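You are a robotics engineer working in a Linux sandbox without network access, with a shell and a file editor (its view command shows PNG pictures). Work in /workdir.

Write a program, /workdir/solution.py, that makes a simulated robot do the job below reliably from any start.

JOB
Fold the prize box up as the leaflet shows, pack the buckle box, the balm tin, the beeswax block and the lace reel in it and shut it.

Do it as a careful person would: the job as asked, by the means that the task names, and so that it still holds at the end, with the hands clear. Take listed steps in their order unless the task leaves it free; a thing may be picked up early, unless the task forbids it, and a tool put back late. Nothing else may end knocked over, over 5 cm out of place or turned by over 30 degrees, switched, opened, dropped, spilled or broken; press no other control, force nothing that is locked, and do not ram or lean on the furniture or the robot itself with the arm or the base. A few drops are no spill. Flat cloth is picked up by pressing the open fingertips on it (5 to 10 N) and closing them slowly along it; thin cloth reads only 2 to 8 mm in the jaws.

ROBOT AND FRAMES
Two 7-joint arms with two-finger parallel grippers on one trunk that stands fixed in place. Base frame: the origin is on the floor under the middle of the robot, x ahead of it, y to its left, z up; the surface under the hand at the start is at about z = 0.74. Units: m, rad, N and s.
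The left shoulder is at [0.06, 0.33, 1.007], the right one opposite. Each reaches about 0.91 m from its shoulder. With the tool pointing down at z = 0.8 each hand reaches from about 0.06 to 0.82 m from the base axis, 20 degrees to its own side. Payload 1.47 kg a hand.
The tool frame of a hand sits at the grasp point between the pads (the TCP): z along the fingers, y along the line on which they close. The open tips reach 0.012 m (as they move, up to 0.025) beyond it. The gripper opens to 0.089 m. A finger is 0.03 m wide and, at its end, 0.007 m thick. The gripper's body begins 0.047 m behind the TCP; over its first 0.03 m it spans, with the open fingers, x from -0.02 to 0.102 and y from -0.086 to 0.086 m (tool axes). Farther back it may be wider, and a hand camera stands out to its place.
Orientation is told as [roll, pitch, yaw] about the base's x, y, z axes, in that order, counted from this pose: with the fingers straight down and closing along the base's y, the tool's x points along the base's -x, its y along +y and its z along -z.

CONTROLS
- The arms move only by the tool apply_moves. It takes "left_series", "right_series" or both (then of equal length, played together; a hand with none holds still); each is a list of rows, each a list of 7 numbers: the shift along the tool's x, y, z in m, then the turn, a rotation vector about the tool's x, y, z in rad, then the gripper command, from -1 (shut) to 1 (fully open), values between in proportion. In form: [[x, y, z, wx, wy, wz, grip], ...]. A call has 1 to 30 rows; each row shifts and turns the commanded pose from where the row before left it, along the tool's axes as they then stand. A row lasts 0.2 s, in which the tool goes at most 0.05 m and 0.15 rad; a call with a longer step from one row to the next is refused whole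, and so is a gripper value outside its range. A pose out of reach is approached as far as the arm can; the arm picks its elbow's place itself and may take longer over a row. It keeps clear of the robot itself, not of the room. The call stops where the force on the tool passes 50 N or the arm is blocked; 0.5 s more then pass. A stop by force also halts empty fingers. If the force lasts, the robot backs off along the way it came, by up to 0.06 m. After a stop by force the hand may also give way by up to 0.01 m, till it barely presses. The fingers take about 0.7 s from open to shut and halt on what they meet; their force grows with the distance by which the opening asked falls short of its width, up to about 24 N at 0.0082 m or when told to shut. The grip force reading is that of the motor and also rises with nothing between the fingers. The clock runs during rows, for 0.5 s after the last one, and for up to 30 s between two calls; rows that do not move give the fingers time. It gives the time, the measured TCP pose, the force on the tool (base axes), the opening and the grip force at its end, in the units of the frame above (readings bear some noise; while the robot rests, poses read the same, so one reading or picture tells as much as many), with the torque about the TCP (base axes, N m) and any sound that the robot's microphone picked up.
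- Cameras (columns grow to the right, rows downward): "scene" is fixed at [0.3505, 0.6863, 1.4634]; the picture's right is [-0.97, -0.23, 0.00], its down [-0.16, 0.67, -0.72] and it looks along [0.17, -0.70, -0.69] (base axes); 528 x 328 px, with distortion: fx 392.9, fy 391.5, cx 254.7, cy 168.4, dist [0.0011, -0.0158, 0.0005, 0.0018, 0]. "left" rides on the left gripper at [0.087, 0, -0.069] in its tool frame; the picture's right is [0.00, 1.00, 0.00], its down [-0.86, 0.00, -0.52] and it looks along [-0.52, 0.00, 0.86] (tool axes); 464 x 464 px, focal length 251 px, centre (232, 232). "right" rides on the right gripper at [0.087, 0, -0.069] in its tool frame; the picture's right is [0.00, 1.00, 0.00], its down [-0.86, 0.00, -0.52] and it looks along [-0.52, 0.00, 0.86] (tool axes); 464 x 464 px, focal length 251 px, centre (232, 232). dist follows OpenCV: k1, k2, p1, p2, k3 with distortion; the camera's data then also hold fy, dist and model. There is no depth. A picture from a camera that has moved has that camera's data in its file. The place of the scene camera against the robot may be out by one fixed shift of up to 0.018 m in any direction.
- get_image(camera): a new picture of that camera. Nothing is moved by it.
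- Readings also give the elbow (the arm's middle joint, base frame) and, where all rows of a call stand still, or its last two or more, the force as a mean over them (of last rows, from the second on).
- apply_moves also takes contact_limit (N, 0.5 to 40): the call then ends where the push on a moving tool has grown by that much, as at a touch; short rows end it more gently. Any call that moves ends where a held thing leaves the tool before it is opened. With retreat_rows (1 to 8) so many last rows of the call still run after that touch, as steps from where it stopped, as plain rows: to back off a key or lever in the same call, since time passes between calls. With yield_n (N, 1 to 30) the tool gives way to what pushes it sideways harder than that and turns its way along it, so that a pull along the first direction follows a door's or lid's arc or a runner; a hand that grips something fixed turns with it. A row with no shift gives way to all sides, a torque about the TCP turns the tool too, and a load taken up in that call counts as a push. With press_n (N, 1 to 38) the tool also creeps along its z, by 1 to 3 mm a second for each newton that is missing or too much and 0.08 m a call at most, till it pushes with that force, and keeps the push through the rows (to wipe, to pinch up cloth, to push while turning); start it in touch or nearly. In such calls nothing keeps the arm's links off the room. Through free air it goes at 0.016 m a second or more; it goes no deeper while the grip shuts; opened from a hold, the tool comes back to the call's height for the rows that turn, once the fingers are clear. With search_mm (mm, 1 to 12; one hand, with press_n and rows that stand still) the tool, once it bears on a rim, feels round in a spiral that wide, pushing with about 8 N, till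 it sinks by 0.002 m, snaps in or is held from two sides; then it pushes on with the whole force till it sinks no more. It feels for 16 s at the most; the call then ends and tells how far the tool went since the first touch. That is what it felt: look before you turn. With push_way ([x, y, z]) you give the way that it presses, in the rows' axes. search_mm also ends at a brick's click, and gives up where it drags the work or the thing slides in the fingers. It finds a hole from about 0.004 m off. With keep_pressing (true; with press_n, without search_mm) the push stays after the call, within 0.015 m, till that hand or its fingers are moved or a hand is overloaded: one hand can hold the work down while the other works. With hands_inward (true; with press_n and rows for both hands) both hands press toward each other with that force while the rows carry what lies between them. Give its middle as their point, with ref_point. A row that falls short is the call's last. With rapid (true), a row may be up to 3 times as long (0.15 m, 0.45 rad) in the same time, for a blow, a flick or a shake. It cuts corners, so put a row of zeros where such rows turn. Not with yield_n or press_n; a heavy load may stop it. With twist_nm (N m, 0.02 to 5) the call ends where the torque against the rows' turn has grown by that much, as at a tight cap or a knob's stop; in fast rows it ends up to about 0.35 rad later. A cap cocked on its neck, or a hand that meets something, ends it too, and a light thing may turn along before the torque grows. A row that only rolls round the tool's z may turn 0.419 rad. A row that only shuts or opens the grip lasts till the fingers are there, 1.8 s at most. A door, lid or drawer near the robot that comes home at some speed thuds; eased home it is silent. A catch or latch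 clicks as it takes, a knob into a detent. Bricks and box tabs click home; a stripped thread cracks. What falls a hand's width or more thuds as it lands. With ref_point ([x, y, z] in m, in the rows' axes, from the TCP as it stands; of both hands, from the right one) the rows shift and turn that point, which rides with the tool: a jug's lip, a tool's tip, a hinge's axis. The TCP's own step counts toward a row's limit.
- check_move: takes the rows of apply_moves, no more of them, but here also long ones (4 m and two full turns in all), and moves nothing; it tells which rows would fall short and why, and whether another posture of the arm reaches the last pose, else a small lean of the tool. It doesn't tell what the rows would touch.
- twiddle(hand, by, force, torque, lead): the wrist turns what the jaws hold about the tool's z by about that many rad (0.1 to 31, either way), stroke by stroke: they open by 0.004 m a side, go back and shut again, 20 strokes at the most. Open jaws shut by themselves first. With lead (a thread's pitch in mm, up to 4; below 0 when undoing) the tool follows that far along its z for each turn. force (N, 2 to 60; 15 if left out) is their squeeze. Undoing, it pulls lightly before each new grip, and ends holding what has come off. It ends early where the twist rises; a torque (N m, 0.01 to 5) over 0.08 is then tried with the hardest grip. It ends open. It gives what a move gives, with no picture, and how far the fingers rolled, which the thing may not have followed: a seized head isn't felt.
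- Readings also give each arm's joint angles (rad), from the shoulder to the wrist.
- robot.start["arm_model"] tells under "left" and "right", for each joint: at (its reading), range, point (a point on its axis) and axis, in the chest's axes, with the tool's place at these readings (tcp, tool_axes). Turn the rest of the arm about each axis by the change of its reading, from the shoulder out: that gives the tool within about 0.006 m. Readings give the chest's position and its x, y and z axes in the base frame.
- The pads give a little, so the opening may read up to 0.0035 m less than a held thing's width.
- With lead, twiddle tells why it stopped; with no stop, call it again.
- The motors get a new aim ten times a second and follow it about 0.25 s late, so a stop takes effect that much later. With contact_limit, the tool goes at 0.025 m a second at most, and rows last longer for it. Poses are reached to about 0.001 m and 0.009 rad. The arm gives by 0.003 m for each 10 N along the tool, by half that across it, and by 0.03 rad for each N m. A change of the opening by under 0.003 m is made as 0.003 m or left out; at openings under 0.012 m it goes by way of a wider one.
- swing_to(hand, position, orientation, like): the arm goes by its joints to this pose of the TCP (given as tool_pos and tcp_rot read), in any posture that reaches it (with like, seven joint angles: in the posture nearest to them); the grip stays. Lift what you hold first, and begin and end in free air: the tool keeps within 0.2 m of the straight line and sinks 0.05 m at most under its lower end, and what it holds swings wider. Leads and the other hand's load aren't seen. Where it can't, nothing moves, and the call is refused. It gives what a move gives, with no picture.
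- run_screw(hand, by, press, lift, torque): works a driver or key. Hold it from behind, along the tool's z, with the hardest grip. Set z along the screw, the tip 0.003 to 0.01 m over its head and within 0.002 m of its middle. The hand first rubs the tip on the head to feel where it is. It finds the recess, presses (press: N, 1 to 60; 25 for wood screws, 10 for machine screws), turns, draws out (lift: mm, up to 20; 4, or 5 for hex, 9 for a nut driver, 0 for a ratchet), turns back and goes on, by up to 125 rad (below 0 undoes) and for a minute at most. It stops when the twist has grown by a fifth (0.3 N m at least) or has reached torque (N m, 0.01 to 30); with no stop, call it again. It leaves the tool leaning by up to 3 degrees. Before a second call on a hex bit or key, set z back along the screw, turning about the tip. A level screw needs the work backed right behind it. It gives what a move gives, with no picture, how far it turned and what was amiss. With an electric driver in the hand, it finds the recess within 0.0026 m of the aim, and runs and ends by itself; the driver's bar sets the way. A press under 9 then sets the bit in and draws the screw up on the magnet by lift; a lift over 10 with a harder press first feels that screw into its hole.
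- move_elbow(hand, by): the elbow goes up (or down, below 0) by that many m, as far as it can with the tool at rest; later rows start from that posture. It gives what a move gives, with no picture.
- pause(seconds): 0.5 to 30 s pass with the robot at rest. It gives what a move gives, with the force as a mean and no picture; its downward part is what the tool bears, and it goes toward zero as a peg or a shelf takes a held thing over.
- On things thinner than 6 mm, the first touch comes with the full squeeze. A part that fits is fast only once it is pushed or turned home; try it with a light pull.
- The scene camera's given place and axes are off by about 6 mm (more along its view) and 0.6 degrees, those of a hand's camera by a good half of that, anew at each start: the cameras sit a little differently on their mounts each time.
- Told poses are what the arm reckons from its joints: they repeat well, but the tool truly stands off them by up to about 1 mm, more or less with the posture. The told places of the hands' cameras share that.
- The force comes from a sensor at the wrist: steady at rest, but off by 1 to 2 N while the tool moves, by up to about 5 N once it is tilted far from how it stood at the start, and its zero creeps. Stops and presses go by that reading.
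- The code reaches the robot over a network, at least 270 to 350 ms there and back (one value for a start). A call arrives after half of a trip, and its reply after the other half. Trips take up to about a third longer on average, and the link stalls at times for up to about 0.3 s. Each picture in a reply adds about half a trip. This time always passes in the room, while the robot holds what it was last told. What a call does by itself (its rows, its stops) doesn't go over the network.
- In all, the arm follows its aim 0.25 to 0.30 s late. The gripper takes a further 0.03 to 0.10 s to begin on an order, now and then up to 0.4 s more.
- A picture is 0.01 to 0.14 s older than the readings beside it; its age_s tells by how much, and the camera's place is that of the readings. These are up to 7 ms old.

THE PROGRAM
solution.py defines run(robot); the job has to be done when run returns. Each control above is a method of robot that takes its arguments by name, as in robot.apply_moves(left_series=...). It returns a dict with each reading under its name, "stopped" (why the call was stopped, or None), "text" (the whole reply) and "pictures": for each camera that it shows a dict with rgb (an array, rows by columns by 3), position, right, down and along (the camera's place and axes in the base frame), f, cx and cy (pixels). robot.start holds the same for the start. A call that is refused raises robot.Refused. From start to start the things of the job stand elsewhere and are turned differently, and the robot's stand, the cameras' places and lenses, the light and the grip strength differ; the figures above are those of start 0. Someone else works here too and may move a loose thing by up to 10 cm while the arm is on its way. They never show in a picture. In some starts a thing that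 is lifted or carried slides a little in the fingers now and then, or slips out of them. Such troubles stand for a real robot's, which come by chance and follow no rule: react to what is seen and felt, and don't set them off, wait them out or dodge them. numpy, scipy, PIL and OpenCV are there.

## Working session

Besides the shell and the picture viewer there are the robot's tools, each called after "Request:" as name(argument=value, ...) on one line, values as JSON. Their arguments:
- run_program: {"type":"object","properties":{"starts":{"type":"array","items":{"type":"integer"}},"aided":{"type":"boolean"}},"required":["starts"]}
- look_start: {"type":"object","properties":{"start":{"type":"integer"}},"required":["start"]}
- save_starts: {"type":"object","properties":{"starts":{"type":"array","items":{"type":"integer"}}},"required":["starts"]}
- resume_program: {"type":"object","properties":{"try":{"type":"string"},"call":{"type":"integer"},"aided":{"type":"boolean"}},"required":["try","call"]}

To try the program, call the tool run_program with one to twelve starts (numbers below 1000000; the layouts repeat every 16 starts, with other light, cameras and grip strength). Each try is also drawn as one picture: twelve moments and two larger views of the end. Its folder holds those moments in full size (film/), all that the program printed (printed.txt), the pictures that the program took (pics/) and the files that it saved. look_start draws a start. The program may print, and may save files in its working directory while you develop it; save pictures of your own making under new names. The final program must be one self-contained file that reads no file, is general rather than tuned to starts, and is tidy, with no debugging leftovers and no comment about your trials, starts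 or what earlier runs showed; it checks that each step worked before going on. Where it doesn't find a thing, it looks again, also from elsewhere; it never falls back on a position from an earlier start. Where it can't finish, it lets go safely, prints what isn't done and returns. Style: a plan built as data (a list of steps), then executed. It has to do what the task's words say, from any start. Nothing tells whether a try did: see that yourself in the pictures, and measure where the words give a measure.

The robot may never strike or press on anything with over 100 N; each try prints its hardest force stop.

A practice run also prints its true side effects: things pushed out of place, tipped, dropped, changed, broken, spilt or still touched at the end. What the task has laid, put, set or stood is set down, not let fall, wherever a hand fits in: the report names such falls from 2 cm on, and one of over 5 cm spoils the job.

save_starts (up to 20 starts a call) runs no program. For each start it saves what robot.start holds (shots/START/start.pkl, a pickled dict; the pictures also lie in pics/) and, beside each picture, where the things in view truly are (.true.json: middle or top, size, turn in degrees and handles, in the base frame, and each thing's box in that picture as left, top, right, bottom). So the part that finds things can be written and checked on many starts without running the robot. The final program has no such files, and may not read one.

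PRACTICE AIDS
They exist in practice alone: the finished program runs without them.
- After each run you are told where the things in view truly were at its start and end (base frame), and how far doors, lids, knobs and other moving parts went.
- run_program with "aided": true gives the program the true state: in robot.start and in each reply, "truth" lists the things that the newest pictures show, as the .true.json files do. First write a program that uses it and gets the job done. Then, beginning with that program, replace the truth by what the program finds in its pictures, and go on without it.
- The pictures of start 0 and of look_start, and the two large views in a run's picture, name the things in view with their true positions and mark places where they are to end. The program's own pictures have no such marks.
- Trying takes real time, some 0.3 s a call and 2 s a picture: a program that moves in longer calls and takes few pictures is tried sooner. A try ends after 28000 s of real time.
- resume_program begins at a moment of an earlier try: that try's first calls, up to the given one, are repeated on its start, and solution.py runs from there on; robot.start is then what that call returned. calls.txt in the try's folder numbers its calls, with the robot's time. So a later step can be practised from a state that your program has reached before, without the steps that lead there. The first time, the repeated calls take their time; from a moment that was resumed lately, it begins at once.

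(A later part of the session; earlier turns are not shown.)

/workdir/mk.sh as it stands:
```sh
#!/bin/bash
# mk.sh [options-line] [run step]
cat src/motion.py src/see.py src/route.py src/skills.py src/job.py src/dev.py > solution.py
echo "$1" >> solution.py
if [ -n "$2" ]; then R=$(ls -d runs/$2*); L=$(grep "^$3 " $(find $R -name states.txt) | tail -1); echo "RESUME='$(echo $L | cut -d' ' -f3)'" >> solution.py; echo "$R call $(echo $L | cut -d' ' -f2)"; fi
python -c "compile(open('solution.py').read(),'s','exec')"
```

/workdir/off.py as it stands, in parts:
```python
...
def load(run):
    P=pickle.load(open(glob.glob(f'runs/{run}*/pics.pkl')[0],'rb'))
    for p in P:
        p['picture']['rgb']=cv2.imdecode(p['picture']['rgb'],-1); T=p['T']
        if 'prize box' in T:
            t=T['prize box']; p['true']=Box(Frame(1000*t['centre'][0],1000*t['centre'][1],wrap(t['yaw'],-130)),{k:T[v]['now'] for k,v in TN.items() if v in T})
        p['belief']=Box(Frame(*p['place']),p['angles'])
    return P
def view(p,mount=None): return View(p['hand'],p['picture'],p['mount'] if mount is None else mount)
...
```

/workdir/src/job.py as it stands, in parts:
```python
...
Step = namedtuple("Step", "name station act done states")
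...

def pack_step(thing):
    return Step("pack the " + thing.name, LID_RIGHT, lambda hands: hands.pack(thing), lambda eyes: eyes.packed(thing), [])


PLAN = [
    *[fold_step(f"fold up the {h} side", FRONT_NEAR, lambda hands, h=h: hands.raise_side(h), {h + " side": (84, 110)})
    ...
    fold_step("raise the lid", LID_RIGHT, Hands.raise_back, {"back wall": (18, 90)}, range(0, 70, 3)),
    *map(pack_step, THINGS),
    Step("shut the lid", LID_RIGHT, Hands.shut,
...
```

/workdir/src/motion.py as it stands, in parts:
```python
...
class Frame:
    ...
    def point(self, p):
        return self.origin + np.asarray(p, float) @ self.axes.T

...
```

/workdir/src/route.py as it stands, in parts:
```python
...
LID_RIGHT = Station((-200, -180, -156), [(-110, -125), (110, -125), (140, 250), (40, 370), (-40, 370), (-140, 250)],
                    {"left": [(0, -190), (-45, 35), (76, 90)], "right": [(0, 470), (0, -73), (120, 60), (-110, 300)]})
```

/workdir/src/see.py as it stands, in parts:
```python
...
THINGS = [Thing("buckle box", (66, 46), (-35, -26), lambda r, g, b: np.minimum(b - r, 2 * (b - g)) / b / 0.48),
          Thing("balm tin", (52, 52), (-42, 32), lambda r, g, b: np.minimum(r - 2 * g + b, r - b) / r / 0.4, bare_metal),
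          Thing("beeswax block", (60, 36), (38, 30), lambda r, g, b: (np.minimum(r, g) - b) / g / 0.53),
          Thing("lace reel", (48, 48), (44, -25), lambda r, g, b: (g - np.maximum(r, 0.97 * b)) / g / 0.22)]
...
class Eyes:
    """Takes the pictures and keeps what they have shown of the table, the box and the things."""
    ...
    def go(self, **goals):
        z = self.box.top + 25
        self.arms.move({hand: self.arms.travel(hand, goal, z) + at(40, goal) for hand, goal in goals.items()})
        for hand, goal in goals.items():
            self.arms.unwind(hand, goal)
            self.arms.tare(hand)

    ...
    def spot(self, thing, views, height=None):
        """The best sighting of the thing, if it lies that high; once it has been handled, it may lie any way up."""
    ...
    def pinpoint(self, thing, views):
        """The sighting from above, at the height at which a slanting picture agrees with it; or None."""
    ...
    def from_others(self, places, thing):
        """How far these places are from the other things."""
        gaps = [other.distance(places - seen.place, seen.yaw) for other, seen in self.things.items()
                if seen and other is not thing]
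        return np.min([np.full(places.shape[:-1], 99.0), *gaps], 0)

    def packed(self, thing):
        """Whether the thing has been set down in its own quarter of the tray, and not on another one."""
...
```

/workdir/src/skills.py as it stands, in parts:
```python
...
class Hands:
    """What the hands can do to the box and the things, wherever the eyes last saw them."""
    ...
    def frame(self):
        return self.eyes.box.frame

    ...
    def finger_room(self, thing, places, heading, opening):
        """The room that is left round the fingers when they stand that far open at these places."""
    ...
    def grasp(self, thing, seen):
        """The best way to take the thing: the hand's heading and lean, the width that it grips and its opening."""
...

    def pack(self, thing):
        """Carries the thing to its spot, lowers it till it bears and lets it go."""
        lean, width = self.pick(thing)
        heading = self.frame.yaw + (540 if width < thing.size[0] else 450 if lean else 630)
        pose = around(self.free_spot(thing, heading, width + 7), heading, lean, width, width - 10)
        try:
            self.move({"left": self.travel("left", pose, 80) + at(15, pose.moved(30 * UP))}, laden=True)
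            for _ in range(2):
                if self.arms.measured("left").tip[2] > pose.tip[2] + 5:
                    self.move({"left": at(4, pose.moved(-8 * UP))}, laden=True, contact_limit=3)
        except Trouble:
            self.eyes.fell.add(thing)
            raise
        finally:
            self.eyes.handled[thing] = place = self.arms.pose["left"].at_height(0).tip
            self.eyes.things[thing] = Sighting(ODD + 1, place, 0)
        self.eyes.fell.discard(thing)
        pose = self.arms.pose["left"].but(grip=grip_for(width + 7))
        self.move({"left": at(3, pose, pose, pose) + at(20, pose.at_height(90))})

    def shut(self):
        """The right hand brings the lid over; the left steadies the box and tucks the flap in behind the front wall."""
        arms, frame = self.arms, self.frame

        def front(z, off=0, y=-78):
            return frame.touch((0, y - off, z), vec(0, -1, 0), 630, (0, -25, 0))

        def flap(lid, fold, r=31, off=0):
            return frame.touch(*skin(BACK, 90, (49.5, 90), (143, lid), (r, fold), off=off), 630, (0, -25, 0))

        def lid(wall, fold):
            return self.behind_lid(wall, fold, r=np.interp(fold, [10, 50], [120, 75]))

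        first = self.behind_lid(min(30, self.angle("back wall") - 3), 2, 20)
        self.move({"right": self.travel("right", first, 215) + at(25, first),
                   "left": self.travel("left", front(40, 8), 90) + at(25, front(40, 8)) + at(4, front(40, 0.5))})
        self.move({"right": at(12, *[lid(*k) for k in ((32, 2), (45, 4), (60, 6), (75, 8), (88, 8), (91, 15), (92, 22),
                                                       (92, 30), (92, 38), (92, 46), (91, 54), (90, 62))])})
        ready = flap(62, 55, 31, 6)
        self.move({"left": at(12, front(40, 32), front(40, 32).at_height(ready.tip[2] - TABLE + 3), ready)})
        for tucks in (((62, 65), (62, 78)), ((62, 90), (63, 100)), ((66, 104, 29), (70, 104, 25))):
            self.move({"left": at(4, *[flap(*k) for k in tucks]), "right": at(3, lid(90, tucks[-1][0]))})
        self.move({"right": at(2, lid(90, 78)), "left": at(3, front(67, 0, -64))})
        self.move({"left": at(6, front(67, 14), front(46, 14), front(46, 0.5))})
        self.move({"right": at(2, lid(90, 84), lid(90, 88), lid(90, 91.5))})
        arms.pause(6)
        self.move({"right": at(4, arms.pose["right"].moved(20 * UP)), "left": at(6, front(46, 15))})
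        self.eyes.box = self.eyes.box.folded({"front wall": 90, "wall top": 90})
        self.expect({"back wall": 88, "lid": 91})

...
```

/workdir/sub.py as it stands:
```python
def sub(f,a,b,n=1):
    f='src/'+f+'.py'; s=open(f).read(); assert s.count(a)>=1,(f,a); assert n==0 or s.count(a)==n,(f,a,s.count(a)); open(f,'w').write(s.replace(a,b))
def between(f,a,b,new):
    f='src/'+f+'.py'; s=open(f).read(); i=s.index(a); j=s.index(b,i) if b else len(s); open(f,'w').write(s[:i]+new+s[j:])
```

```bash
cd /workdir && cat > ed.py <<'E'
from sub import *
between('job','def pack_step(','PLAN = [','''def pack_step(things):
    """A step that packs the last of these things, and is done when the others still lie in their spots too."""
    return Step("pack the " + things[-1].name, LID_RIGHT, lambda hands: hands.pack(things),
                lambda eyes: all(map(eyes.packed, things)), [])


''')
sub('job','*map(pack_step, THINGS),','*[pack_step(THINGS[:i + 1]) for i in range(len(THINGS))],')
sub('skills','''    def pack(self, thing):
        """Carries the thing to its spot, lowers it till it bears and lets it go."""
''','''    def pack(self, things):
        """Carries the unpacked thing with the clearest spot there, lowers it till it bears and lets it go."""
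        eyes = self.eyes
        thing = max(things, key=lambda t: (not eyes.packed(t), eyes.from_others(self.frame.point((*t.spot, 3)), t)))
''')
s=open('src/skills.py').read(); i=s.index('    def pack(self'); j=s.index('    def shut(')
body=s[i:j].replace('self.eyes.','eyes.'); open('src/skills.py','w').write(s[:i]+body+s[j:])
E
python ed.py; sed -n '/def pack/,/def shut/p' src/skills.py; cat > t50.py <<'E'
exec(open('off.py').read())
# dry run of the pick logic on stored pictures
class G:
    def room(self,p): return np.full(np.shape(p)[:-1],10.)
for s,k in (('84',1),('87',1),('90',1),('95',1),('86',2)):
    A=load('070_start'+s); th=THINGS[k]; P=[p for p in A if p['step']=='pack the '+th.name]
    i=[j for j,p in enumerate(P[:-1]) if p['by'][1]=='seek' and P[j+1]['by'][1]=='pick'][-1]
    e=Eyes(None); e.ground=G(); e.box=P[i]['belief']; e.handled={t:e.box.frame.origin for t in THINGS}
    vs=[view(p) for p in P[i:i+2]]; e.things={t:e.spot(t,vs[:1]) for t in THINGS}
    t0=time.time(); seen=e.pinpoint(th,vs); dt=time.time()-t0
    h=Hands.__new__(Hands); h.eyes=e
    print(s,P[i]['T'][th.name]['centre'],seen,f'{dt:.1f}s')
    if seen: g=h.grasp(th,seen); print('   ',g,h.finger_room(th,seen.place,g[0],g[3]))
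    print([ (not e.packed(t), e.from_others(e.box.frame.point((*t.spot, 3)), t)) for t in THINGS[:k+1]])
E
python t50.py && cp -r src old/src_071 && bash mk.sh "DROPS=2"
```

```text
    def pack(self, things):
        """Carries the unpacked thing with the clearest spot there, lowers it till it bears and lets it go."""
        eyes = self.eyes
        thing = max(things, key=lambda t: (not eyes.packed(t), eyes.from_others(self.frame.point((*t.spot, 3)), t)))
        lean, width = self.pick(thing)
        heading = self.frame.yaw + (540 if width < thing.size[0] else 450 if lean else 630)
        pose = around(self.free_spot(thing, heading, width + 7), heading, lean, width, width - 10)
        try:
            self.move({"left": self.travel("left", pose, 80) + at(15, pose.moved(30 * UP))}, laden=True)
            for _ in range(2):
                if self.arms.measured("left").tip[2] > pose.tip[2] + 5:
                    self.move({"left": at(4, pose.moved(-8 * UP))}, laden=True, contact_limit=3)
        except Trouble:
            eyes.fell.add(thing)
            raise
        finally:
            eyes.handled[thing] = place = self.arms.pose["left"].at_height(0).tip
            eyes.things[thing] = Sighting(ODD + 1, place, 0)
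        eyes.fell.discard(thing)
        pose = self.arms.pose["left"].but(grip=grip_for(width + 7))
        self.move({"left": at(3, pose, pose, pose) + at(20, pose.at_height(90))})

    def shut(self):
84 [0.576, 0.028, 0.801] Sighting(miss=np.float64(3.221846569966985), place=array([574.9,  29.4, 794. ]), yaw=0.0) 0.2s
    (np.float64(405.0), 0, np.float64(52.0), np.float64(76.0)) 3.0
[(True, np.float64(29.0403956576208)), (True, np.float64(31.039173276990592))]
87 [0.504, -0.117, 0.789] None 0.8s
[(True, np.float64(13.572480414301651)), (True, np.float64(33.8084950947502))]
90 [0.466, -0.203, 0.753] Sighting(miss=np.float64(4.4070601273477115), place=array([ 465.2, -202. ,  743. ]), yaw=0.0) 0.3s
    (np.float64(330.0), 0, np.float64(52.0), np.float64(60.0)) -7.049991082488546
[(False, np.float64(28.39650738661689)), (True, np.float64(30.326170747895976))]
95 [0.399, -0.103, 0.753] Sighting(miss=np.float64(6.6035795206029615), place=array([ 398.5, -103.4,  743. ]), yaw=0.0) 1.0s
    (np.float64(450.0), 0, np.float64(52.0), np.float64(60.0)) -4.8785257548652226
[(False, np.float64(49.0586175386497)), (True, np.float64(32.7688223820321))]
86 [0.426, 0.027, 0.761] Sighting(miss=np.float64(6.198842051819154), place=array([427.8,  32.8, 764. ]), yaw=63.0) 0.4s
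    (np.float64(333.0), 0, np.float64(60.0), np.float64(84.0)) 62.84287110181374
[(True, np.float64(99.0)), (True, np.float64(99.0)), (True, np.float64(99.0))]
```

Request:
run_program(starts=[86,100,101,102,103,104,105,106,107,108,109,110], aided=true)

```text
start 86: the program ran to its end; ended at 1321 s after 492 calls; force stops 0; side effects: pz balm was dropped, not set down; balm tin was let fall 5 cm into its place; picture: runs/071_start86/film.png
truly, at the start (base frame, m): prize box middle [0.367, -0.329, 0.741], turned -153.0 degrees; buckle box middle [0.571, 0.062, 0.762], turned -118.0 degrees; prize box inside top [0.368, -0.33, 0.743], turned -153.0 degrees; balm tin middle [0.474, 0.114, 0.762], turned -118.0 degrees; beeswax block middle [0.427, 0.026, 0.761], turned -118.0 degrees; lace reel middle [0.524, -0.026, 0.762], turned -118.0 degrees; prize box back wall middle [0.414, -0.418, 0.741], turned to -0.0 degrees (shut 90.0, open 0.0); prize box left back ear middle [0.516, -0.365, 0.741], turned to 0.0 degrees (shut 90.0, open 0.0); prize box left side middle [0.47, -0.275, 0.741], turned to 0.0 degrees (shut 90.0, open 0.0); prize box right back ear middle [0.31, -0.471, 0.741], turned to 0.0 degrees (shut 90.0, open 0.0); prize box lid middle [0.458, -0.504, 0.741], turned to 0.0 degrees (shut 90.0, open 0.0); prize box right side middle [0.264, -0.382, 0.741], turned to 0.0 degrees (shut 90.0, open 0.0); prize box front wall middle [0.321, -0.239, 0.741], turned to -0.0 degrees (shut 90.0, open 0.0); prize box left lid wing middle [0.553, -0.458, 0.741], turned to 0.0 degrees (shut 90.0, open 0.0); prize box left front ear middle [0.423, -0.184, 0.741], turned to -0.0 degrees (shut 90.0, open 0.0); prize box wall top middle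 [0.308, -0.214, 0.741], turned to -0.0 degrees (shut 90.0, open 0.0)
truly, at the end (base frame, m): prize box middle [0.401, -0.195, 0.741], turned 163.0 degrees; buckle box middle [0.442, -0.182, 0.753], turned -16.0 degrees; prize box inside top [0.401, -0.196, 0.743], turned 163.0 degrees; balm tin middle [0.424, -0.24, 0.753], turned -76.0 degrees; beeswax block middle [0.453, 0.024, 0.761], turned -117.0 degrees; lace reel middle [0.533, -0.016, 0.762], turned -119.0 degrees; prize box lid flap middle [0.335, -0.415, 0.868], turned to 73.7 degrees (shut 90.0, open 0.0); prize box left lid wing middle [0.435, -0.381, 0.826], turned to 92.9 degrees (shut 90.0, open 0.0); prize box lid middle [0.351, -0.364, 0.809], turned to -0.5 degrees (shut 90.0, open 0.0); small prize board middle [0.513, 0.052, 0.746], turned -119.0 degrees; prize box right lid wing middle [0.271, -0.332, 0.826], turned to 93.0 degrees (shut 90.0, open 0.0); prize box left back ear middle [0.441, -0.285, 0.766], turned to 84.9 degrees (shut 90.0, open 0.0); prize box wall top middle [0.422, -0.124, 0.791], turned to 87.4 degrees (shut 90.0, open 0.0); prize box back wall middle [0.373, -0.288, 0.755], turned to 34.2 degrees (shut 90.0, open 0.0); prize box front wall middle [0.423, -0.121, 0.766], turned to 89.4 degrees (shut 90.0, open 0.0); prize box inner wall middle [0.421, -0.128, 0.767], turned to 91.8 degrees (shut 90.0, open 0.0)
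truly, parts that move: prize box back wall turns from 90 (shut) to 0 (open) degrees: -0 at the start, -0.2 to 89.3 on the way, 34.2 at the end; prize box left back ear turns from 90 (shut) to 0 (open) degrees: 0 at the start, -51.8 to 145.6 on the way, 84.9 at the end; prize box left side turns from 90 (shut) to 0 (open) degrees: 0 at the start, 0 to 152.6 on the way, 89.6 at the end; prize box right back ear turns from 90 (shut) to 0 (open) degrees: 0 at the start, -62.5 to 141.3 on the way, 84.2 at the end; prize box lid turns from 90 (shut) to 0 (open) degrees: 0 at the start, -2.1 to 0.1 on the way, -0.5 at the end; prize box right side turns from 90 (shut) to 0 (open) degrees: 0 at the start, 0 to 155.8 on the way, 89.1 at the end; prize box front wall turns from 90 (shut) to 0 (open) degrees: -0 at the start, -0 to 90.6 on the way, 89.4 at the end; prize box left lid wing turns from 90 (shut) to 0 (open) degrees: 0 at the start, 0 to 155.4 on the way, 92.9 at the end
pack the buckle box: test drop
pack the buckle box: test drop
pack the balm tin: test drop
pack the balm tin: the balm tin is not between the fingers
pack the balm tin: the balm tin is not between the fingers
   ! pick 1072.8 stopped in row 4 (left hand): the held thing left the tool; the commanded pose is now the measured one
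   ! pick 1074.7 stopped in row 2 (left hand): the held thing left the tool; the commanded pose is now the measured one
pack the balm tin: the balm tin is not between the fingers
pack the balm tin: test drop
pack the balm tin: the balm tin could not be taken as it lay
pack the balm tin: the balm tin could not be taken as it lay
pack the balm tin: the fingers met something on their way down
Not done: pack the balm tin; pack the beeswax block; pack the lace reel; shut the lid

start 100: the program ran to its end; ended at 154 s after 73 calls; force stops 0; side effects: none; picture: runs/071_start100/film.png
truly, at the start (base frame, m): prize box middle [0.524, -0.051, 0.741], turned -161.0 degrees; buckle box middle [0.614, 0.404, 0.762], turned -39.0 degrees; prize box inside top [0.524, -0.052, 0.743], turned -161.0 degrees; balm tin middle [0.546, 0.318, 0.762], turned -39.0 degrees; beeswax block middle [0.624, 0.255, 0.761], turned -39.0 degrees; lace reel middle [0.693, 0.341, 0.762], turned -39.0 degrees; prize box front wall middle [0.491, 0.045, 0.741], turned to -0.0 degrees (shut 90.0, open 0.0); prize box right side middle [0.414, -0.088, 0.741], turned to 0.0 degrees (shut 90.0, open 0.0); small prize board middle [0.622, 0.333, 0.746], turned -39.0 degrees; prize box back wall middle [0.556, -0.146, 0.741], turned to -0.0 degrees (shut 90.0, open 0.0); prize box wall top middle [0.482, 0.072, 0.741], turned to -0.0 degrees (shut 90.0, open 0.0); prize box left side middle [0.634, -0.013, 0.741], turned to 0.0 degrees (shut 90.0, open 0.0); prize box right front ear middle [0.381, 0.009, 0.741], turned to -0.0 degrees (shut 90.0, open 0.0); prize box right back ear middle [0.447, -0.184, 0.741], turned to 0.0 degrees (shut 90.0, open 0.0); prize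 box inner wall middle [0.473, 0.097, 0.741], turned to -0.0 degrees (shut 90.0, open 0.0); prize box left front ear middle [0.6, 0.084, 0.741], turned to -0.0 degrees (shut 90.0, open 0.0)
truly, at the end (base frame, m): prize box middle [0.522, -0.03, 0.742], turned -109.0 degrees; buckle box middle [0.614, 0.404, 0.762], turned -39.0 degrees; prize box inside top [0.523, -0.03, 0.743], turned -109.0 degrees; balm tin middle [0.546, 0.318, 0.762], turned -39.0 degrees; beeswax block middle [0.624, 0.255, 0.761], turned -39.0 degrees; lace reel middle [0.693, 0.341, 0.762], turned -39.0 degrees; prize box back wall middle [0.618, -0.062, 0.741], turned to -0.0 degrees (shut 90.0, open 0.0); small prize board middle [0.622, 0.333, 0.746], turned -39.0 degrees; prize box left back ear middle [0.654, 0.048, 0.742], turned to -0.0 degrees (shut 90.0, open 0.0); prize box left side middle [0.559, 0.08, 0.742], turned to 0.0 degrees (shut 90.0, open 0.0); prize box left front ear middle [0.462, 0.113, 0.742], turned to 0.1 degrees (shut 90.0, open 0.0); prize box lid middle [0.708, -0.093, 0.741], turned to 0.0 degrees (shut 90.0, open 0.0); prize box right back ear middle [0.58, -0.172, 0.742], turned to -0.0 degrees (shut 90.0, open 0.0); prize box left lid wing middle [0.745, 0.006, 0.742], turned to 0.1 degrees (shut 90.0, open 0.0); prize box right side middle [0.484, -0.14, 0.742], turned to 0.1 degrees (shut 90.0, open 0.0); prize box front wall middle [0.426, 0.003, 0.741], turned to -0.0 degrees (shut 90.0, open 0.0)
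truly, parts that move: prize box front wall turns from 90 (shut) to 0 (open) degrees: -0 at the start, -0 to -0 on the way, -0 at the end; prize box right side turns from 90 (shut) to 0 (open) degrees: 0 at the start, 0 to 0.1 on the way, 0.1 at the end; prize box back wall turns from 90 (shut) to 0 (open) degrees: -0 at the start, -0 to -0 on the way, -0 at the end; prize box wall top turns from 90 (shut) to 0 (open) degrees: -0 at the start, -0 to 0.1 on the way, 0.1 at the end; prize box left side turns from 90 (shut) to 0 (open) degrees: 0 at the start, 0 to 0 on the way, 0 at the end; prize box right front ear turns from 90 (shut) to 0 (open) degrees: -0 at the start, -0 to 0.1 on the way, 0.1 at the end; prize box right back ear turns from 90 (shut) to 0 (open) degrees: 0 at the start, 0 to 0 on the way, -0 at the end; prize box inner wall turns from 90 (shut) to 0 (open) degrees: -0 at the start, -0 to -0 on the way, 0 at the end
each its place
   ! withdraw 118.0 right hand out of reach, approached as far as the arm can: row 2 (row 2: joint 4 at its end (1 is at the shoulder); short by 0.013 m and 0.105 rad)
   ! go 120.5 right hand out of reach, approached as far as the arm can: row 2 (row 2: joint 4 at its end (1 is at the shoulder); short by 0.01 m and 0.105 rad)
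fold up the left side: the right hand did not reach its place
   ! withdraw 124.8 right hand out of reach, approached as far as the arm can: row 2 (row 2: joint 4 at its end (1 is at the shoulder); short by 0.013 m and 0.105 rad)
   ! go 127.4 right hand out of reach, approached as far as the arm can: row 2 (row 2: joint 4 at its end (1 is at the shoulder); short by 0.008 m and 0.105 rad)
fold up the left side: the right hand did not reach its place
   ! withdraw 131.7 right hand out of reach, approached as far as the arm can: row 2 (row 2: joint 4 at its end (1 is at the shoulder); short by 0.013 m and 0.105 rad)
   ! go 134.2 right hand out of reach, approached as far as the arm can: row 2 (row 2: joint 4 at its end (1 is at the shoulder); short by 0.01 m and 0.087 rad)
fold up the left side: the right hand did not reach its place
   ! withdraw 138.7 right hand out of reach, approached as far as the arm can: row 2 (row 2: joint 4 at its end (1 is at the shoulder); short by 0.013 m and 0.105 rad)
   ! go 141.2 right hand out of reach, approached as far as the arm can: row 2 (row 2: joint 4 at its end (1 is at the shoulder); short by 0.009 m and 0.087 rad)
fold up the left side: the right hand did not reach its place
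   ! withdraw 145.5 right hand out of reach, approached as far as the arm can: row 2 (row 2: joint 4 at its end (1 is at the shoulder); short by 0.013 m and 0.105 rad)
   ! go 148.0 right hand out of reach, approached as far as the arm can: row 2 (row 2: joint 4 at its end (1 is at the shoulder); short by 0.008 m and 0.105 rad)
fold up the left side: the right hand did not reach its place
   ! withdraw 152.4 right hand out of reach, approached as far as the arm can: row 2 (row 2: joint 4 at its end (1 is at the shoulder); short by 0.013 m and 0.105 rad)
Not done: fold up the left side; fold up the right side; turn in the left ears; turn in the right ears; roll the front over and lock its tabs; raise the back wall; lay the lid back; fold up the right wing; fold up the left wing; fold up the flap; raise the lid; pack the buckle box; pack the balm tin; pack the beeswax block; pack the lace reel; shut the lid

start 101: the program ran to its end; ended at 1405 s after 510 calls; force stops 0; side effects: pz wax was dropped, not set down; beeswax block was let fall 6 cm into its place; picture: runs/071_start101/film.png
truly, at the start (base frame, m): prize box middle [0.469, -0.157, 0.741], turned -111.0 degrees; buckle box middle [0.633, 0.221, 0.762], turned -136.0 degrees; prize box inside top [0.47, -0.157, 0.743], turned -111.0 degrees; balm tin middle [0.556, 0.3, 0.762], turned -136.0 degrees; beeswax block middle [0.484, 0.23, 0.761], turned -136.0 degrees; lace reel middle [0.561, 0.151, 0.762], turned -136.0 degrees; small prize board middle [0.562, 0.222, 0.746], turned -136.0 degrees; prize box front wall middle [0.374, -0.121, 0.741], turned to -0.0 degrees (shut 90.0, open 0.0); prize box left side middle [0.509, -0.048, 0.741], turned to 0.0 degrees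 (shut 90.0, open 0.0); prize box wall top middle [0.348, -0.111, 0.741], turned to -0.0 degrees (shut 90.0, open 0.0); prize box left front ear middle [0.414, -0.012, 0.741], turned to -0.0 degrees (shut 90.0, open 0.0); prize box inner wall middle [0.322, -0.101, 0.741], turned to -0.0 degrees (shut 90.0, open 0.0); prize box back wall middle [0.563, -0.192, 0.741], turned to -0.0 degrees (shut 90.0, open 0.0); prize box left back ear middle [0.604, -0.084, 0.741], turned to 0.0 degrees (shut 90.0, open 0.0); prize box right side middle [0.428, -0.265, 0.741], turned to 0.0 degrees (shut 90.0, open 0.0); prize box right front ear middle [0.332, -0.229, 0.741], turned to -0.0 degrees (shut 90.0, open 0.0)
truly, at the end (base frame, m): prize box middle [0.36, -0.115, 0.741], turned 179.0 degrees; buckle box middle [0.395, -0.089, 0.753], turned -1.0 degrees; prize box inside top [0.36, -0.117, 0.743], turned 179.0 degrees; balm tin middle [0.402, -0.147, 0.753], turned 136.0 degrees; beeswax block middle [0.331, -0.08, 0.752], turned 2.0 degrees; lace reel middle [0.561, 0.151, 0.762], turned -136.0 degrees; prize box lid flap middle [0.357, -0.342, 0.871], turned to 73.9 degrees (shut 90.0, open 0.0); prize box lid middle [0.358, -0.29, 0.811], turned to -0.7 degrees (shut 90.0, open 0.0); prize box left lid wing middle [0.444, -0.283, 0.828], turned to 93.1 degrees (shut 90.0, open 0.0); prize box right lid wing middle [0.273, -0.281, 0.828], turned to 94.8 degrees (shut 90.0, open 0.0); prize box wall top middle [0.361, -0.041, 0.79], turned to 94.2 degrees (shut 90.0, open 0.0); prize box back wall middle [0.359, -0.212, 0.756], turned to 35.7 degrees (shut 90.0, open 0.0); small prize board middle [0.562, 0.222, 0.746], turned -136.0 degrees; prize box front wall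 middle [0.361, -0.038, 0.766], turned to 89.4 degrees (shut 90.0, open 0.0); prize box inner wall middle [0.361, -0.045, 0.766], turned to 84.9 degrees (shut 90.0, open 0.0); prize box left back ear middle [0.424, -0.191, 0.766], turned to 85.4 degrees (shut 90.0, open 0.0)
truly, parts that move: prize box front wall turns from 90 (shut) to 0 (open) degrees: -0 at the start, -0 to 90.8 on the way, 89.4 at the end; prize box left side turns from 90 (shut) to 0 (open) degrees: 0 at the start, 0 to 154.7 on the way, 89.8 at the end; prize box wall top turns from 90 (shut) to 0 (open) degrees: -0 at the start, -1.3 to 98.1 on the way, 94.2 at the end; prize box left front ear turns from 90 (shut) to 0 (open) degrees: -0 at the start, -58.8 to 142.5 on the way, 89.6 at the end; prize box inner wall turns from 90 (shut) to 0 (open) degrees: -0 at the start, -1 to 108.4 on the way, 84.9 at the end; prize box back wall turns from 90 (shut) to 0 (open) degrees: -0 at the start, -0.2 to 89.6 on the way, 35.7 at the end; prize box left back ear turns from 90 (shut) to 0 (open) degrees: 0 at the start, -58.7 to 146.4 on the way, 85.4 at the end; prize box right side turns from 90 (shut) to 0 (open) degrees: 0 at the start, 0 to 154.8 on the way, 89.8 at the end
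roll the front over and lock its tabs: the front slips off the finger
pack the buckle box: test drop
pack the buckle box: test drop
pack the balm tin: test drop
pack the balm tin: test drop
pack the balm tin: the balm tin could not be taken as it lay
pack the beeswax block: test drop
pack the beeswax block: the beeswax block could not be taken as it lay
pack the beeswax block: the fingers met something on their way down
pack the beeswax block: the fingers met something on their way down
pack the beeswax block: the fingers met something on their way down
pack the beeswax block: the fingers met something on their way down
pack the beeswax block: the fingers met something on their way down
pack the beeswax block: the fingers met something on their way down
Not done: pack the beeswax block; pack the lace reel; shut the lid

start 102: the program ran to its end; ended at 1286 s after 499 calls; force stops 0; side effects: none; picture: runs/071_start102/film.png
truly, at the start (base frame, m): prize box middle [0.367, -0.329, 0.741], turned -153.0 degrees; buckle box middle [0.571, 0.062, 0.762], turned -118.0 degrees; prize box inside top [0.368, -0.33, 0.743], turned -153.0 degrees; balm tin middle [0.474, 0.114, 0.762], turned -118.0 degrees; beeswax block middle [0.427, 0.026, 0.761], turned -118.0 degrees; lace reel middle [0.524, -0.026, 0.762], turned -118.0 degrees; prize box left lid wing middle [0.553, -0.458, 0.741], turned to 0.0 degrees (shut 90.0, open 0.0); prize box left back ear middle [0.516, -0.365, 0.741], turned to 0.0 degrees (shut 90.0, open 0.0); prize box lid middle [0.458, -0.504, 0.741], turned to 0.0 degrees (shut 90.0, open 0.0); prize box back wall middle [0.414, -0.418, 0.741], turned to -0.0 degrees (shut 90.0, open 0.0); prize box lid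 flap middle [0.5, -0.585, 0.741], turned to 0.0 degrees (shut 90.0, open 0.0); small prize board middle [0.503, 0.042, 0.746], turned -118.0 degrees; prize box left side middle [0.47, -0.275, 0.741], turned to 0.0 degrees (shut 90.0, open 0.0); prize box right lid wing middle [0.365, -0.555, 0.741], turned to 0.0 degrees (shut 90.0, open 0.0); prize box right back ear middle [0.31, -0.471, 0.741], turned to 0.0 degrees (shut 90.0, open 0.0); prize box right side middle [0.264, -0.382, 0.741], turned to 0.0 degrees (shut 90.0, open 0.0)
truly, at the end (base frame, m): prize box middle [0.4, -0.198, 0.741], turned 163.0 degrees; balm tin middle [0.431, -0.243, 0.753], turned 89.0 degrees; beeswax block middle [0.353, -0.217, 0.752], turned -17.0 degrees; lace reel middle [0.364, -0.162, 0.753], turned -60.0 degrees; prize box back wall middle [0.377, -0.273, 0.766], turned to 87.2 degrees (shut 90.0, open 0.0); prize box lid middle [0.398, -0.205, 0.794], turned to 89.8 degrees (shut 90.0, open 0.0); prize box left side middle [0.488, -0.224, 0.766], turned to 89.2 degrees (shut 90.0, open 0.0); small prize board middle [0.504, 0.042, 0.746], turned -118.0 degrees; prize box right lid wing middle [0.316, -0.177, 0.776], turned to 93.5 degrees (shut 90.0, open 0.0); prize box right side middle [0.312, -0.172, 0.766], turned to 89.2 degrees (shut 90.0, open 0.0); prize box wall top middle [0.421, -0.127, 0.791], turned to 89.2 degrees (shut 90.0, open 0.0); prize box front wall middle [0.422, -0.124, 0.766], turned to 89.4 degrees (shut 90.0, open 0.0)
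truly, parts that move: prize box left lid wing turns from 90 (shut) to 0 (open) degrees: 0 at the start, 0 to 154.4 on the way, 92.1 at the end; prize box left back ear turns from 90 (shut) to 0 (open) degrees: 0 at the start, -57.6 to 144.4 on the way, 89.4 at the end; prize box lid turns from 90 (shut) to 0 (open) degrees: 0 at the start, -3 to 89.8 on the way, 89.8 at the end; prize box back wall turns from 90 (shut) to 0 (open) degrees: -0 at the start, -0 to 90.5 on the way, 87.2 at the end; prize box lid flap turns from 90 (shut) to 0 (open) degrees: 0 at the start, 0 to 125.4 on the way, 89.3 at the end; prize box left side turns from 90 (shut) to 0 (open) degrees: 0 at the start, 0 to 154.3 on the way, 89.2 at the end; prize box right lid wing turns from 90 (shut) to 0 (open) degrees: 0 at the start, 0 to 156.4 on the way, 93.5 at the end; prize box right back ear turns from 90 (shut) to 0 (open) degrees: 0 at the start, -60.2 to 145.4 on the way, 89.4 at the end
pack the buckle box: test drop
pack the buckle box: test drop
pack the balm tin: test drop
pack the balm tin: test drop
pack the beeswax block: test drop
pack the beeswax block: test drop
pack the lace reel: test drop
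pack the lace reel: test drop

start 103: the program ran to its end; ended at 1171 s after 441 calls; force stops 0; side effects: none; picture: runs/071_start103/film.png
truly, at the start (base frame, m): prize box middle [0.453, -0.13, 0.741], turned -95.0 degrees; buckle box middle [0.713, 0.156, 0.762], turned -164.0 degrees; prize box inside top [0.455, -0.131, 0.743], turned -95.0 degrees; balm tin middle [0.683, 0.262, 0.762], turned -164.0 degrees; beeswax block middle [0.587, 0.235, 0.761], turned -164.0 degrees; lace reel middle [0.616, 0.129, 0.762], turned -164.0 degrees; small prize board middle [0.651, 0.19, 0.746], turned -164.0 degrees; prize box front wall middle [0.353, -0.121, 0.741], turned to -0.0 degrees (shut 90.0, open 0.0); prize box wall top middle [0.325, -0.119, 0.741], turned to -0.0 degrees (shut 90.0, open 0.0); prize box left front ear middle [0.362, -0.006, 0.741], turned to -0.0 degrees (shut 90.0, open 0.0); prize box inner wall middle [0.297, -0.116, 0.741], turned to -0.0 degrees (shut 90.0, open 0.0); prize box left side middle [0.464, -0.015, 0.741], turned to 0.0 degrees (shut 90.0, open 0.0); prize box right front ear middle [0.341, -0.237, 0.741], turned to -0.0 degrees (shut 90.0, open 0.0); prize box right side middle [0.443, -0.246, 0.741], turned to 0.0 degrees (shut 90.0, open 0.0); prize box back wall middle [0.554, -0.14, 0.741], turned to -0.0 degrees (shut 90.0, open 0.0); prize box left back ear middle [0.564, -0.024, 0.741], turned to 0.0 degrees (shut 90.0, open 0.0)
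truly, at the end (base frame, m): prize box middle [0.464, -0.141, 0.741], turned -180.0 degrees; buckle box middle [0.498, -0.115, 0.753], turned 180.0 degrees; prize box inside top [0.464, -0.142, 0.743], turned -180.0 degrees; balm tin middle [0.528, -0.102, 0.773], turned -118.0 degrees; prize box lid flap middle [0.464, -0.369, 0.869], turned to 73.8 degrees (shut 90.0, open 0.0); prize box lid middle [0.464, -0.317, 0.81], turned to -0.8 degrees (shut 90.0, open 0.0); prize box right lid wing middle [0.378, -0.309, 0.827], turned to 93.8 degrees (shut 90.0, open 0.0); prize box left lid wing middle [0.55, -0.308, 0.827], turned to 93.4 degrees (shut 90.0, open 0.0); prize box wall top middle [0.464, -0.067, 0.791], turned to 88.6 degrees (shut 90.0, open 0.0); small prize board middle [0.651, 0.19, 0.746], turned -164.0 degrees; prize box back wall middle [0.464, -0.237, 0.756], turned to 35.0 degrees (shut 90.0, open 0.0); prize box front wall middle [0.464, -0.064, 0.766], turned to 89.4 degrees (shut 90.0, open 0.0); prize box inner wall middle [0.464, -0.071, 0.767], turned to 90.5 degrees (shut 90.0, open 0.0); prize box right back ear middle [0.399, -0.217, 0.766], turned to 84.4 degrees (shut 90.0, open 0.0); prize box left back ear middle [0.528, -0.216, 0.766], turned to 84.4 degrees (shut 90.0, open 0.0); prize box right side middle [0.372, -0.141, 0.766], turned to 89.2 degrees (shut 90.0, open 0.0)
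truly, parts that move: prize box front wall turns from 90 (shut) to 0 (open) degrees: -0 at the start, -0 to 90.7 on the way, 89.4 at the end; prize box wall top turns from 90 (shut) to 0 (open) degrees: -0 at the start, -0.7 to 97.9 on the way, 88.6 at the end; prize box left front ear turns from 90 (shut) to 0 (open) degrees: -0 at the start, -58.2 to 144.5 on the way, 89.6 at the end; prize box inner wall turns from 90 (shut) to 0 (open) degrees: -0 at the start, -1.2 to 108.8 on the way, 90.5 at the end; prize box left side turns from 90 (shut) to 0 (open) degrees: 0 at the start, 0 to 154.5 on the way, 89.1 at the end; prize box right front ear turns from 90 (shut) to 0 (open) degrees: -0 at the start, -53.5 to 141.1 on the way, 89.6 at the end; prize box right side turns from 90 (shut) to 0 (open) degrees: 0 at the start, 0 to 153.1 on the way, 89.2 at the end; prize box back wall turns from 90 (shut) to 0 (open) degrees: -0 at the start, -0 to 89.3 on the way, 35 at the end
pack the buckle box: test drop
pack the buckle box: test drop
pack the balm tin: test drop
pack the balm tin: the balm tin could not be taken as it lay
pack the balm tin: the balm tin could not be taken as it lay
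pack the balm tin: the balm tin could not be taken as it lay
  look 385 t=998 [ 460. -151. -185.] s=0.84/1042 err(-0.2,-10.4,-0.0) RW=99/94 LW=94/94
pack the balm tin: the fingers met something on their way down
pack the balm tin: the balm tin could not be taken as it lay
pack the balm tin: the balm tin could not be taken as it lay
  look 423 t=1118 [ 474. -163. -187.] s=0.86/1068 err(0.5,-9.6,-0.3) RW=97/94
pack the balm tin: the balm tin could not be taken as it lay
Not done: pack the balm tin; pack the beeswax block; pack the lace reel; shut the lid

start 104: the program ran to its end; ended at 1463 s after 549 calls; force stops 0; side effects: none; picture: runs/071_start104/film.png
truly, at the start (base frame, m): prize box middle [0.566, -0.111, 0.741], turned -171.0 degrees; buckle box middle [0.703, 0.243, 0.762], turned -172.0 degrees; prize box inside top [0.566, -0.113, 0.743], turned -171.0 degrees; balm tin middle [0.688, 0.352, 0.762], turned -172.0 degrees; beeswax block middle [0.589, 0.338, 0.761], turned -172.0 degrees; lace reel middle [0.604, 0.229, 0.762], turned -172.0 degrees; prize box right side middle [0.451, -0.129, 0.741], turned to 0.0 degrees (shut 90.0, open 0.0); prize box right front ear middle [0.436, -0.027, 0.741], turned to -0.0 degrees (shut 90.0, open 0.0); prize box right back ear middle [0.467, -0.228, 0.741], turned to 0.0 degrees (shut 90.0, open 0.0); prize box front wall middle [0.551, -0.011, 0.741], turned to -0.0 degrees (shut 90.0, open 0.0); prize box wall top middle [0.547, 0.017, 0.741], turned to -0.0 degrees (shut 90.0, open 0.0); prize box back wall middle [0.582, -0.211, 0.741], turned to -0.0 degrees (shut 90.0, open 0.0); prize box inner wall middle [0.542, 0.044, 0.741], turned to -0.0 degrees (shut 90.0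, open 0.0); prize box right lid wing middle [0.492, -0.325, 0.741], turned to 0.0 degrees (shut 90.0, open 0.0); prize box left side middle [0.681, -0.093, 0.741], turned to 0.0 degrees (shut 90.0, open 0.0); prize box left front ear middle [0.665, 0.008, 0.741], turned to -0.0 degrees (shut 90.0, open 0.0)
truly, at the end (base frame, m): prize box middle [0.498, -0.036, 0.741], turned 179.0 degrees; lace reel middle [0.454, -0.011, 0.753], turned 101.0 degrees; prize box back wall middle [0.497, -0.114, 0.766], turned to 87.2 degrees (shut 90.0, open 0.0); prize box lid middle [0.498, -0.043, 0.794], turned to 89.7 degrees (shut 90.0, open 0.0); prize box left side middle [0.59, -0.038, 0.766], turned to 89.4 degrees (shut 90.0, open 0.0); prize box right lid wing middle [0.413, -0.037, 0.776], turned to 93.9 degrees (shut 90.0, open 0.0); small prize board middle [0.647, 0.285, 0.746], turned -172.0 degrees; prize box right side middle [0.407, -0.034, 0.766], turned to 89.2 degrees (shut 90.0, open 0.0); prize box wall top middle [0.5, 0.038, 0.791], turned to 87.8 degrees (shut 90.0, open 0.0); prize box front wall middle [0.5, 0.041, 0.766], turned to 89.4 degrees (shut 90.0, open 0.0); box leaflet middle [0.983, -0.076, 0.873], turned -87.0 degrees
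truly, parts that move: prize box right side turns from 90 (shut) to 0 (open) degrees: 0 at the start, 0 to 154.1 on the way, 89.2 at the end; prize box right front ear turns from 90 (shut) to 0 (open) degrees: -0 at the start, -57.1 to 142.6 on the way, 89.6 at the end; prize box right back ear turns from 90 (shut) to 0 (open) degrees: 0 at the start, -57.1 to 143.8 on the way, 89.4 at the end; prize box front wall turns from 90 (shut) to 0 (open) degrees: -0 at the start, -0 to 90.7 on the way, 89.4 at the end; prize box wall top turns from 90 (shut) to 0 (open) degrees: -0 at the start, -0 to 98.1 on the way, 87.8 at the end; prize box back wall turns from 90 (shut) to 0 (open) degrees: -0 at the start, -0 to 90.5 on the way, 87.2 at the end; prize box inner wall turns from 90 (shut) to 0 (open) degrees: -0 at the start, -0 to 107.2 on the way, 91.3 at the end; prize box right lid wing turns from 90 (shut) to 0 (open) degrees: 0 at the start, 0 to 156.9 on the way, 93.9 at the end
  look 20 t=43 [ 540.  -67. -117.] s=0.96/1094 err(-6.5,2.8,0.2)
  look 31 t=66 [520. -55. -96.] s=0.98/832 err(-6.3,2.3,0.4)
pack the buckle box: test drop
pack the buckle box: test drop
pack the balm tin: test drop
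pack the balm tin: the balm tin could not be taken as it lay
pack the balm tin: test drop
   ! pack 1067.8 stopped in row 7 (left hand): the held thing left the tool; the commanded pose is now the measured one
pack the balm tin: stopped in row 7 (left hand): the held thing left the tool; the commanded pose is now the measured one
pack the beeswax block: the beeswax block is not between the fingers
pack the beeswax block: test drop
pack the beeswax block: test drop
pack the lace reel: test drop
pack the lace reel: test drop

start 105: the program ran to its end; ended at 1129 s after 427 calls; force stops 0; side effects: pz buckle was dropped, not set down; buckle box was let fall 8 cm into its place; picture: runs/071_start105/film.png
truly, at the start (base frame, m): prize box middle [0.541, -0.158, 0.741], turned 159.0 degrees; buckle box middle [0.742, 0.161, 0.762], turned 126.0 degrees; prize box inside top [0.54, -0.159, 0.743], turned 159.0 degrees; balm tin middle [0.831, 0.226, 0.762], turned 126.0 degrees; beeswax block middle [0.772, 0.307, 0.761], turned 126.0 degrees; lace reel middle [0.683, 0.242, 0.762], turned 126.0 degrees; prize box right side middle [0.432, -0.117, 0.741], turned to 0.0 degrees (shut 90.0, open 0.0); prize box right front ear middle [0.469, -0.021, 0.741], turned to -0.0 degrees (shut 90.0, open 0.0); prize box right back ear middle [0.397, -0.211, 0.741], turned to 0.0 degrees (shut 90.0, open 0.0); prize box front wall middle [0.577, -0.063, 0.741], turned to -0.0 degrees (shut 90.0, open 0.0); prize box wall top middle [0.587, -0.037, 0.741], turned to -0.0 degrees (shut 90.0, open 0.0); prize box back wall middle [0.505, -0.252, 0.741], turned to -0.0 degrees (shut 90.0, open 0.0); prize box inner wall middle [0.596, -0.011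, 0.741], turned to -0.0 degrees (shut 90.0, open 0.0); prize box left side middle [0.65, -0.199, 0.741], turned to 0.0 degrees (shut 90.0, open 0.0); prize box right lid wing middle [0.372, -0.308, 0.741], turned to 0.0 degrees (shut 90.0, open 0.0); prize box left front ear middle [0.686, -0.103, 0.741], turned to -0.0 degrees (shut 90.0, open 0.0)
truly, at the end (base frame, m): prize box middle [0.489, -0.121, 0.741], turned 180.0 degrees; buckle box middle [0.533, -0.093, 0.753], turned 176.0 degrees; prize box inside top [0.489, -0.123, 0.743], turned 180.0 degrees; balm tin middle [0.831, 0.226, 0.762], turned 126.0 degrees; beeswax block middle [0.772, 0.307, 0.761], turned 126.0 degrees; lace reel middle [0.683, 0.242, 0.762], turned 126.0 degrees; prize box lid flap middle [0.488, -0.35, 0.869], turned to 74.1 degrees (shut 90.0, open 0.0); prize box lid middle [0.488, -0.297, 0.81], turned to -0.7 degrees (shut 90.0, open 0.0); prize box right lid wing middle [0.402, -0.289, 0.827], turned to 93.5 degrees (shut 90.0, open 0.0); prize box left lid wing middle [0.575, -0.29, 0.827], turned to 91.7 degrees (shut 90.0, open 0.0); prize box back wall middle [0.488, -0.218, 0.756], turned to 35.0 degrees (shut 90.0, open 0.0); prize box wall top middle [0.489, -0.048, 0.791], turned to 88.8 degrees (shut 90.0, open 0.0); prize box right back ear middle [0.424, -0.197, 0.766], turned to 84.5 degrees (shut 90.0, open 0.0); prize box front wall middle [0.489, -0.044, 0.766], turned to 89.4 degrees (shut 90.0, open 0.0); prize box left back ear middle [0.553, -0.198, 0.766], turned to 84.4 degrees (shut 90.0, open 0.0); prize box inner wall middle [0.489, -0.052, 0.767], turned to 90.3 degrees (shut 90.0, open 0.0)
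truly, parts that move: prize box right side turns from 90 (shut) to 0 (open) degrees: 0 at the start, 0 to 155.3 on the way, 89.3 at the end; prize box right front ear turns from 90 (shut) to 0 (open) degrees: -0 at the start, -60.9 to 144.9 on the way, 89.6 at the end; prize box right back ear turns from 90 (shut) to 0 (open) degrees: 0 at the start, -60.8 to 145.8 on the way, 84.5 at the end; prize box front wall turns from 90 (shut) to 0 (open) degrees: -0 at the start, -0 to 90.7 on the way, 89.4 at the end; prize box wall top turns from 90 (shut) to 0 (open) degrees: -0 at the start, -0 to 98.1 on the way, 88.8 at the end; prize box back wall turns from 90 (shut) to 0 (open) degrees: -0 at the start, -0.5 to 89.2 on the way, 35 at the end; prize box inner wall turns from 90 (shut) to 0 (open) degrees: -0 at the start, -0 to 107 on the way, 90.3 at the end; prize box left side turns from 90 (shut) to 0 (open) degrees: 0 at the start, 0 to 154.7 on the way, 89.2 at the end
  look 18 t=39 [ 552. -127. -150.] s=0.98/926 err(-3.7,5.8,0.2)
  look 20 t=42 [ 551. -128. -150.] s=0.98/1176 err(-1.9,6.2,0.3)
  look 37 t=82 [513. -84. -93.] s=0.97/895 err(-0.3,6.4,0.0)
   ! pack 796.6 heard: thud
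pack the buckle box: test drop
pack the buckle box: test drop
pack the buckle box: the buckle box could not be taken as it lay
pack the buckle box: the buckle box could not be taken as it lay
pack the buckle box: the buckle box could not be taken as it lay
pack the buckle box: the fingers met something on their way down
pack the buckle box: the fingers met something on their way down
pack the buckle box: the buckle box could not be taken as it lay
Not done: pack the buckle box; pack the balm tin; pack the beeswax block; pack the lace reel; shut the lid

start 106: the program ran to its end; ended at 1353 s after 528 calls; force stops 1, the hardest at 50 N; side effects: none; picture: runs/071_start106/film.png
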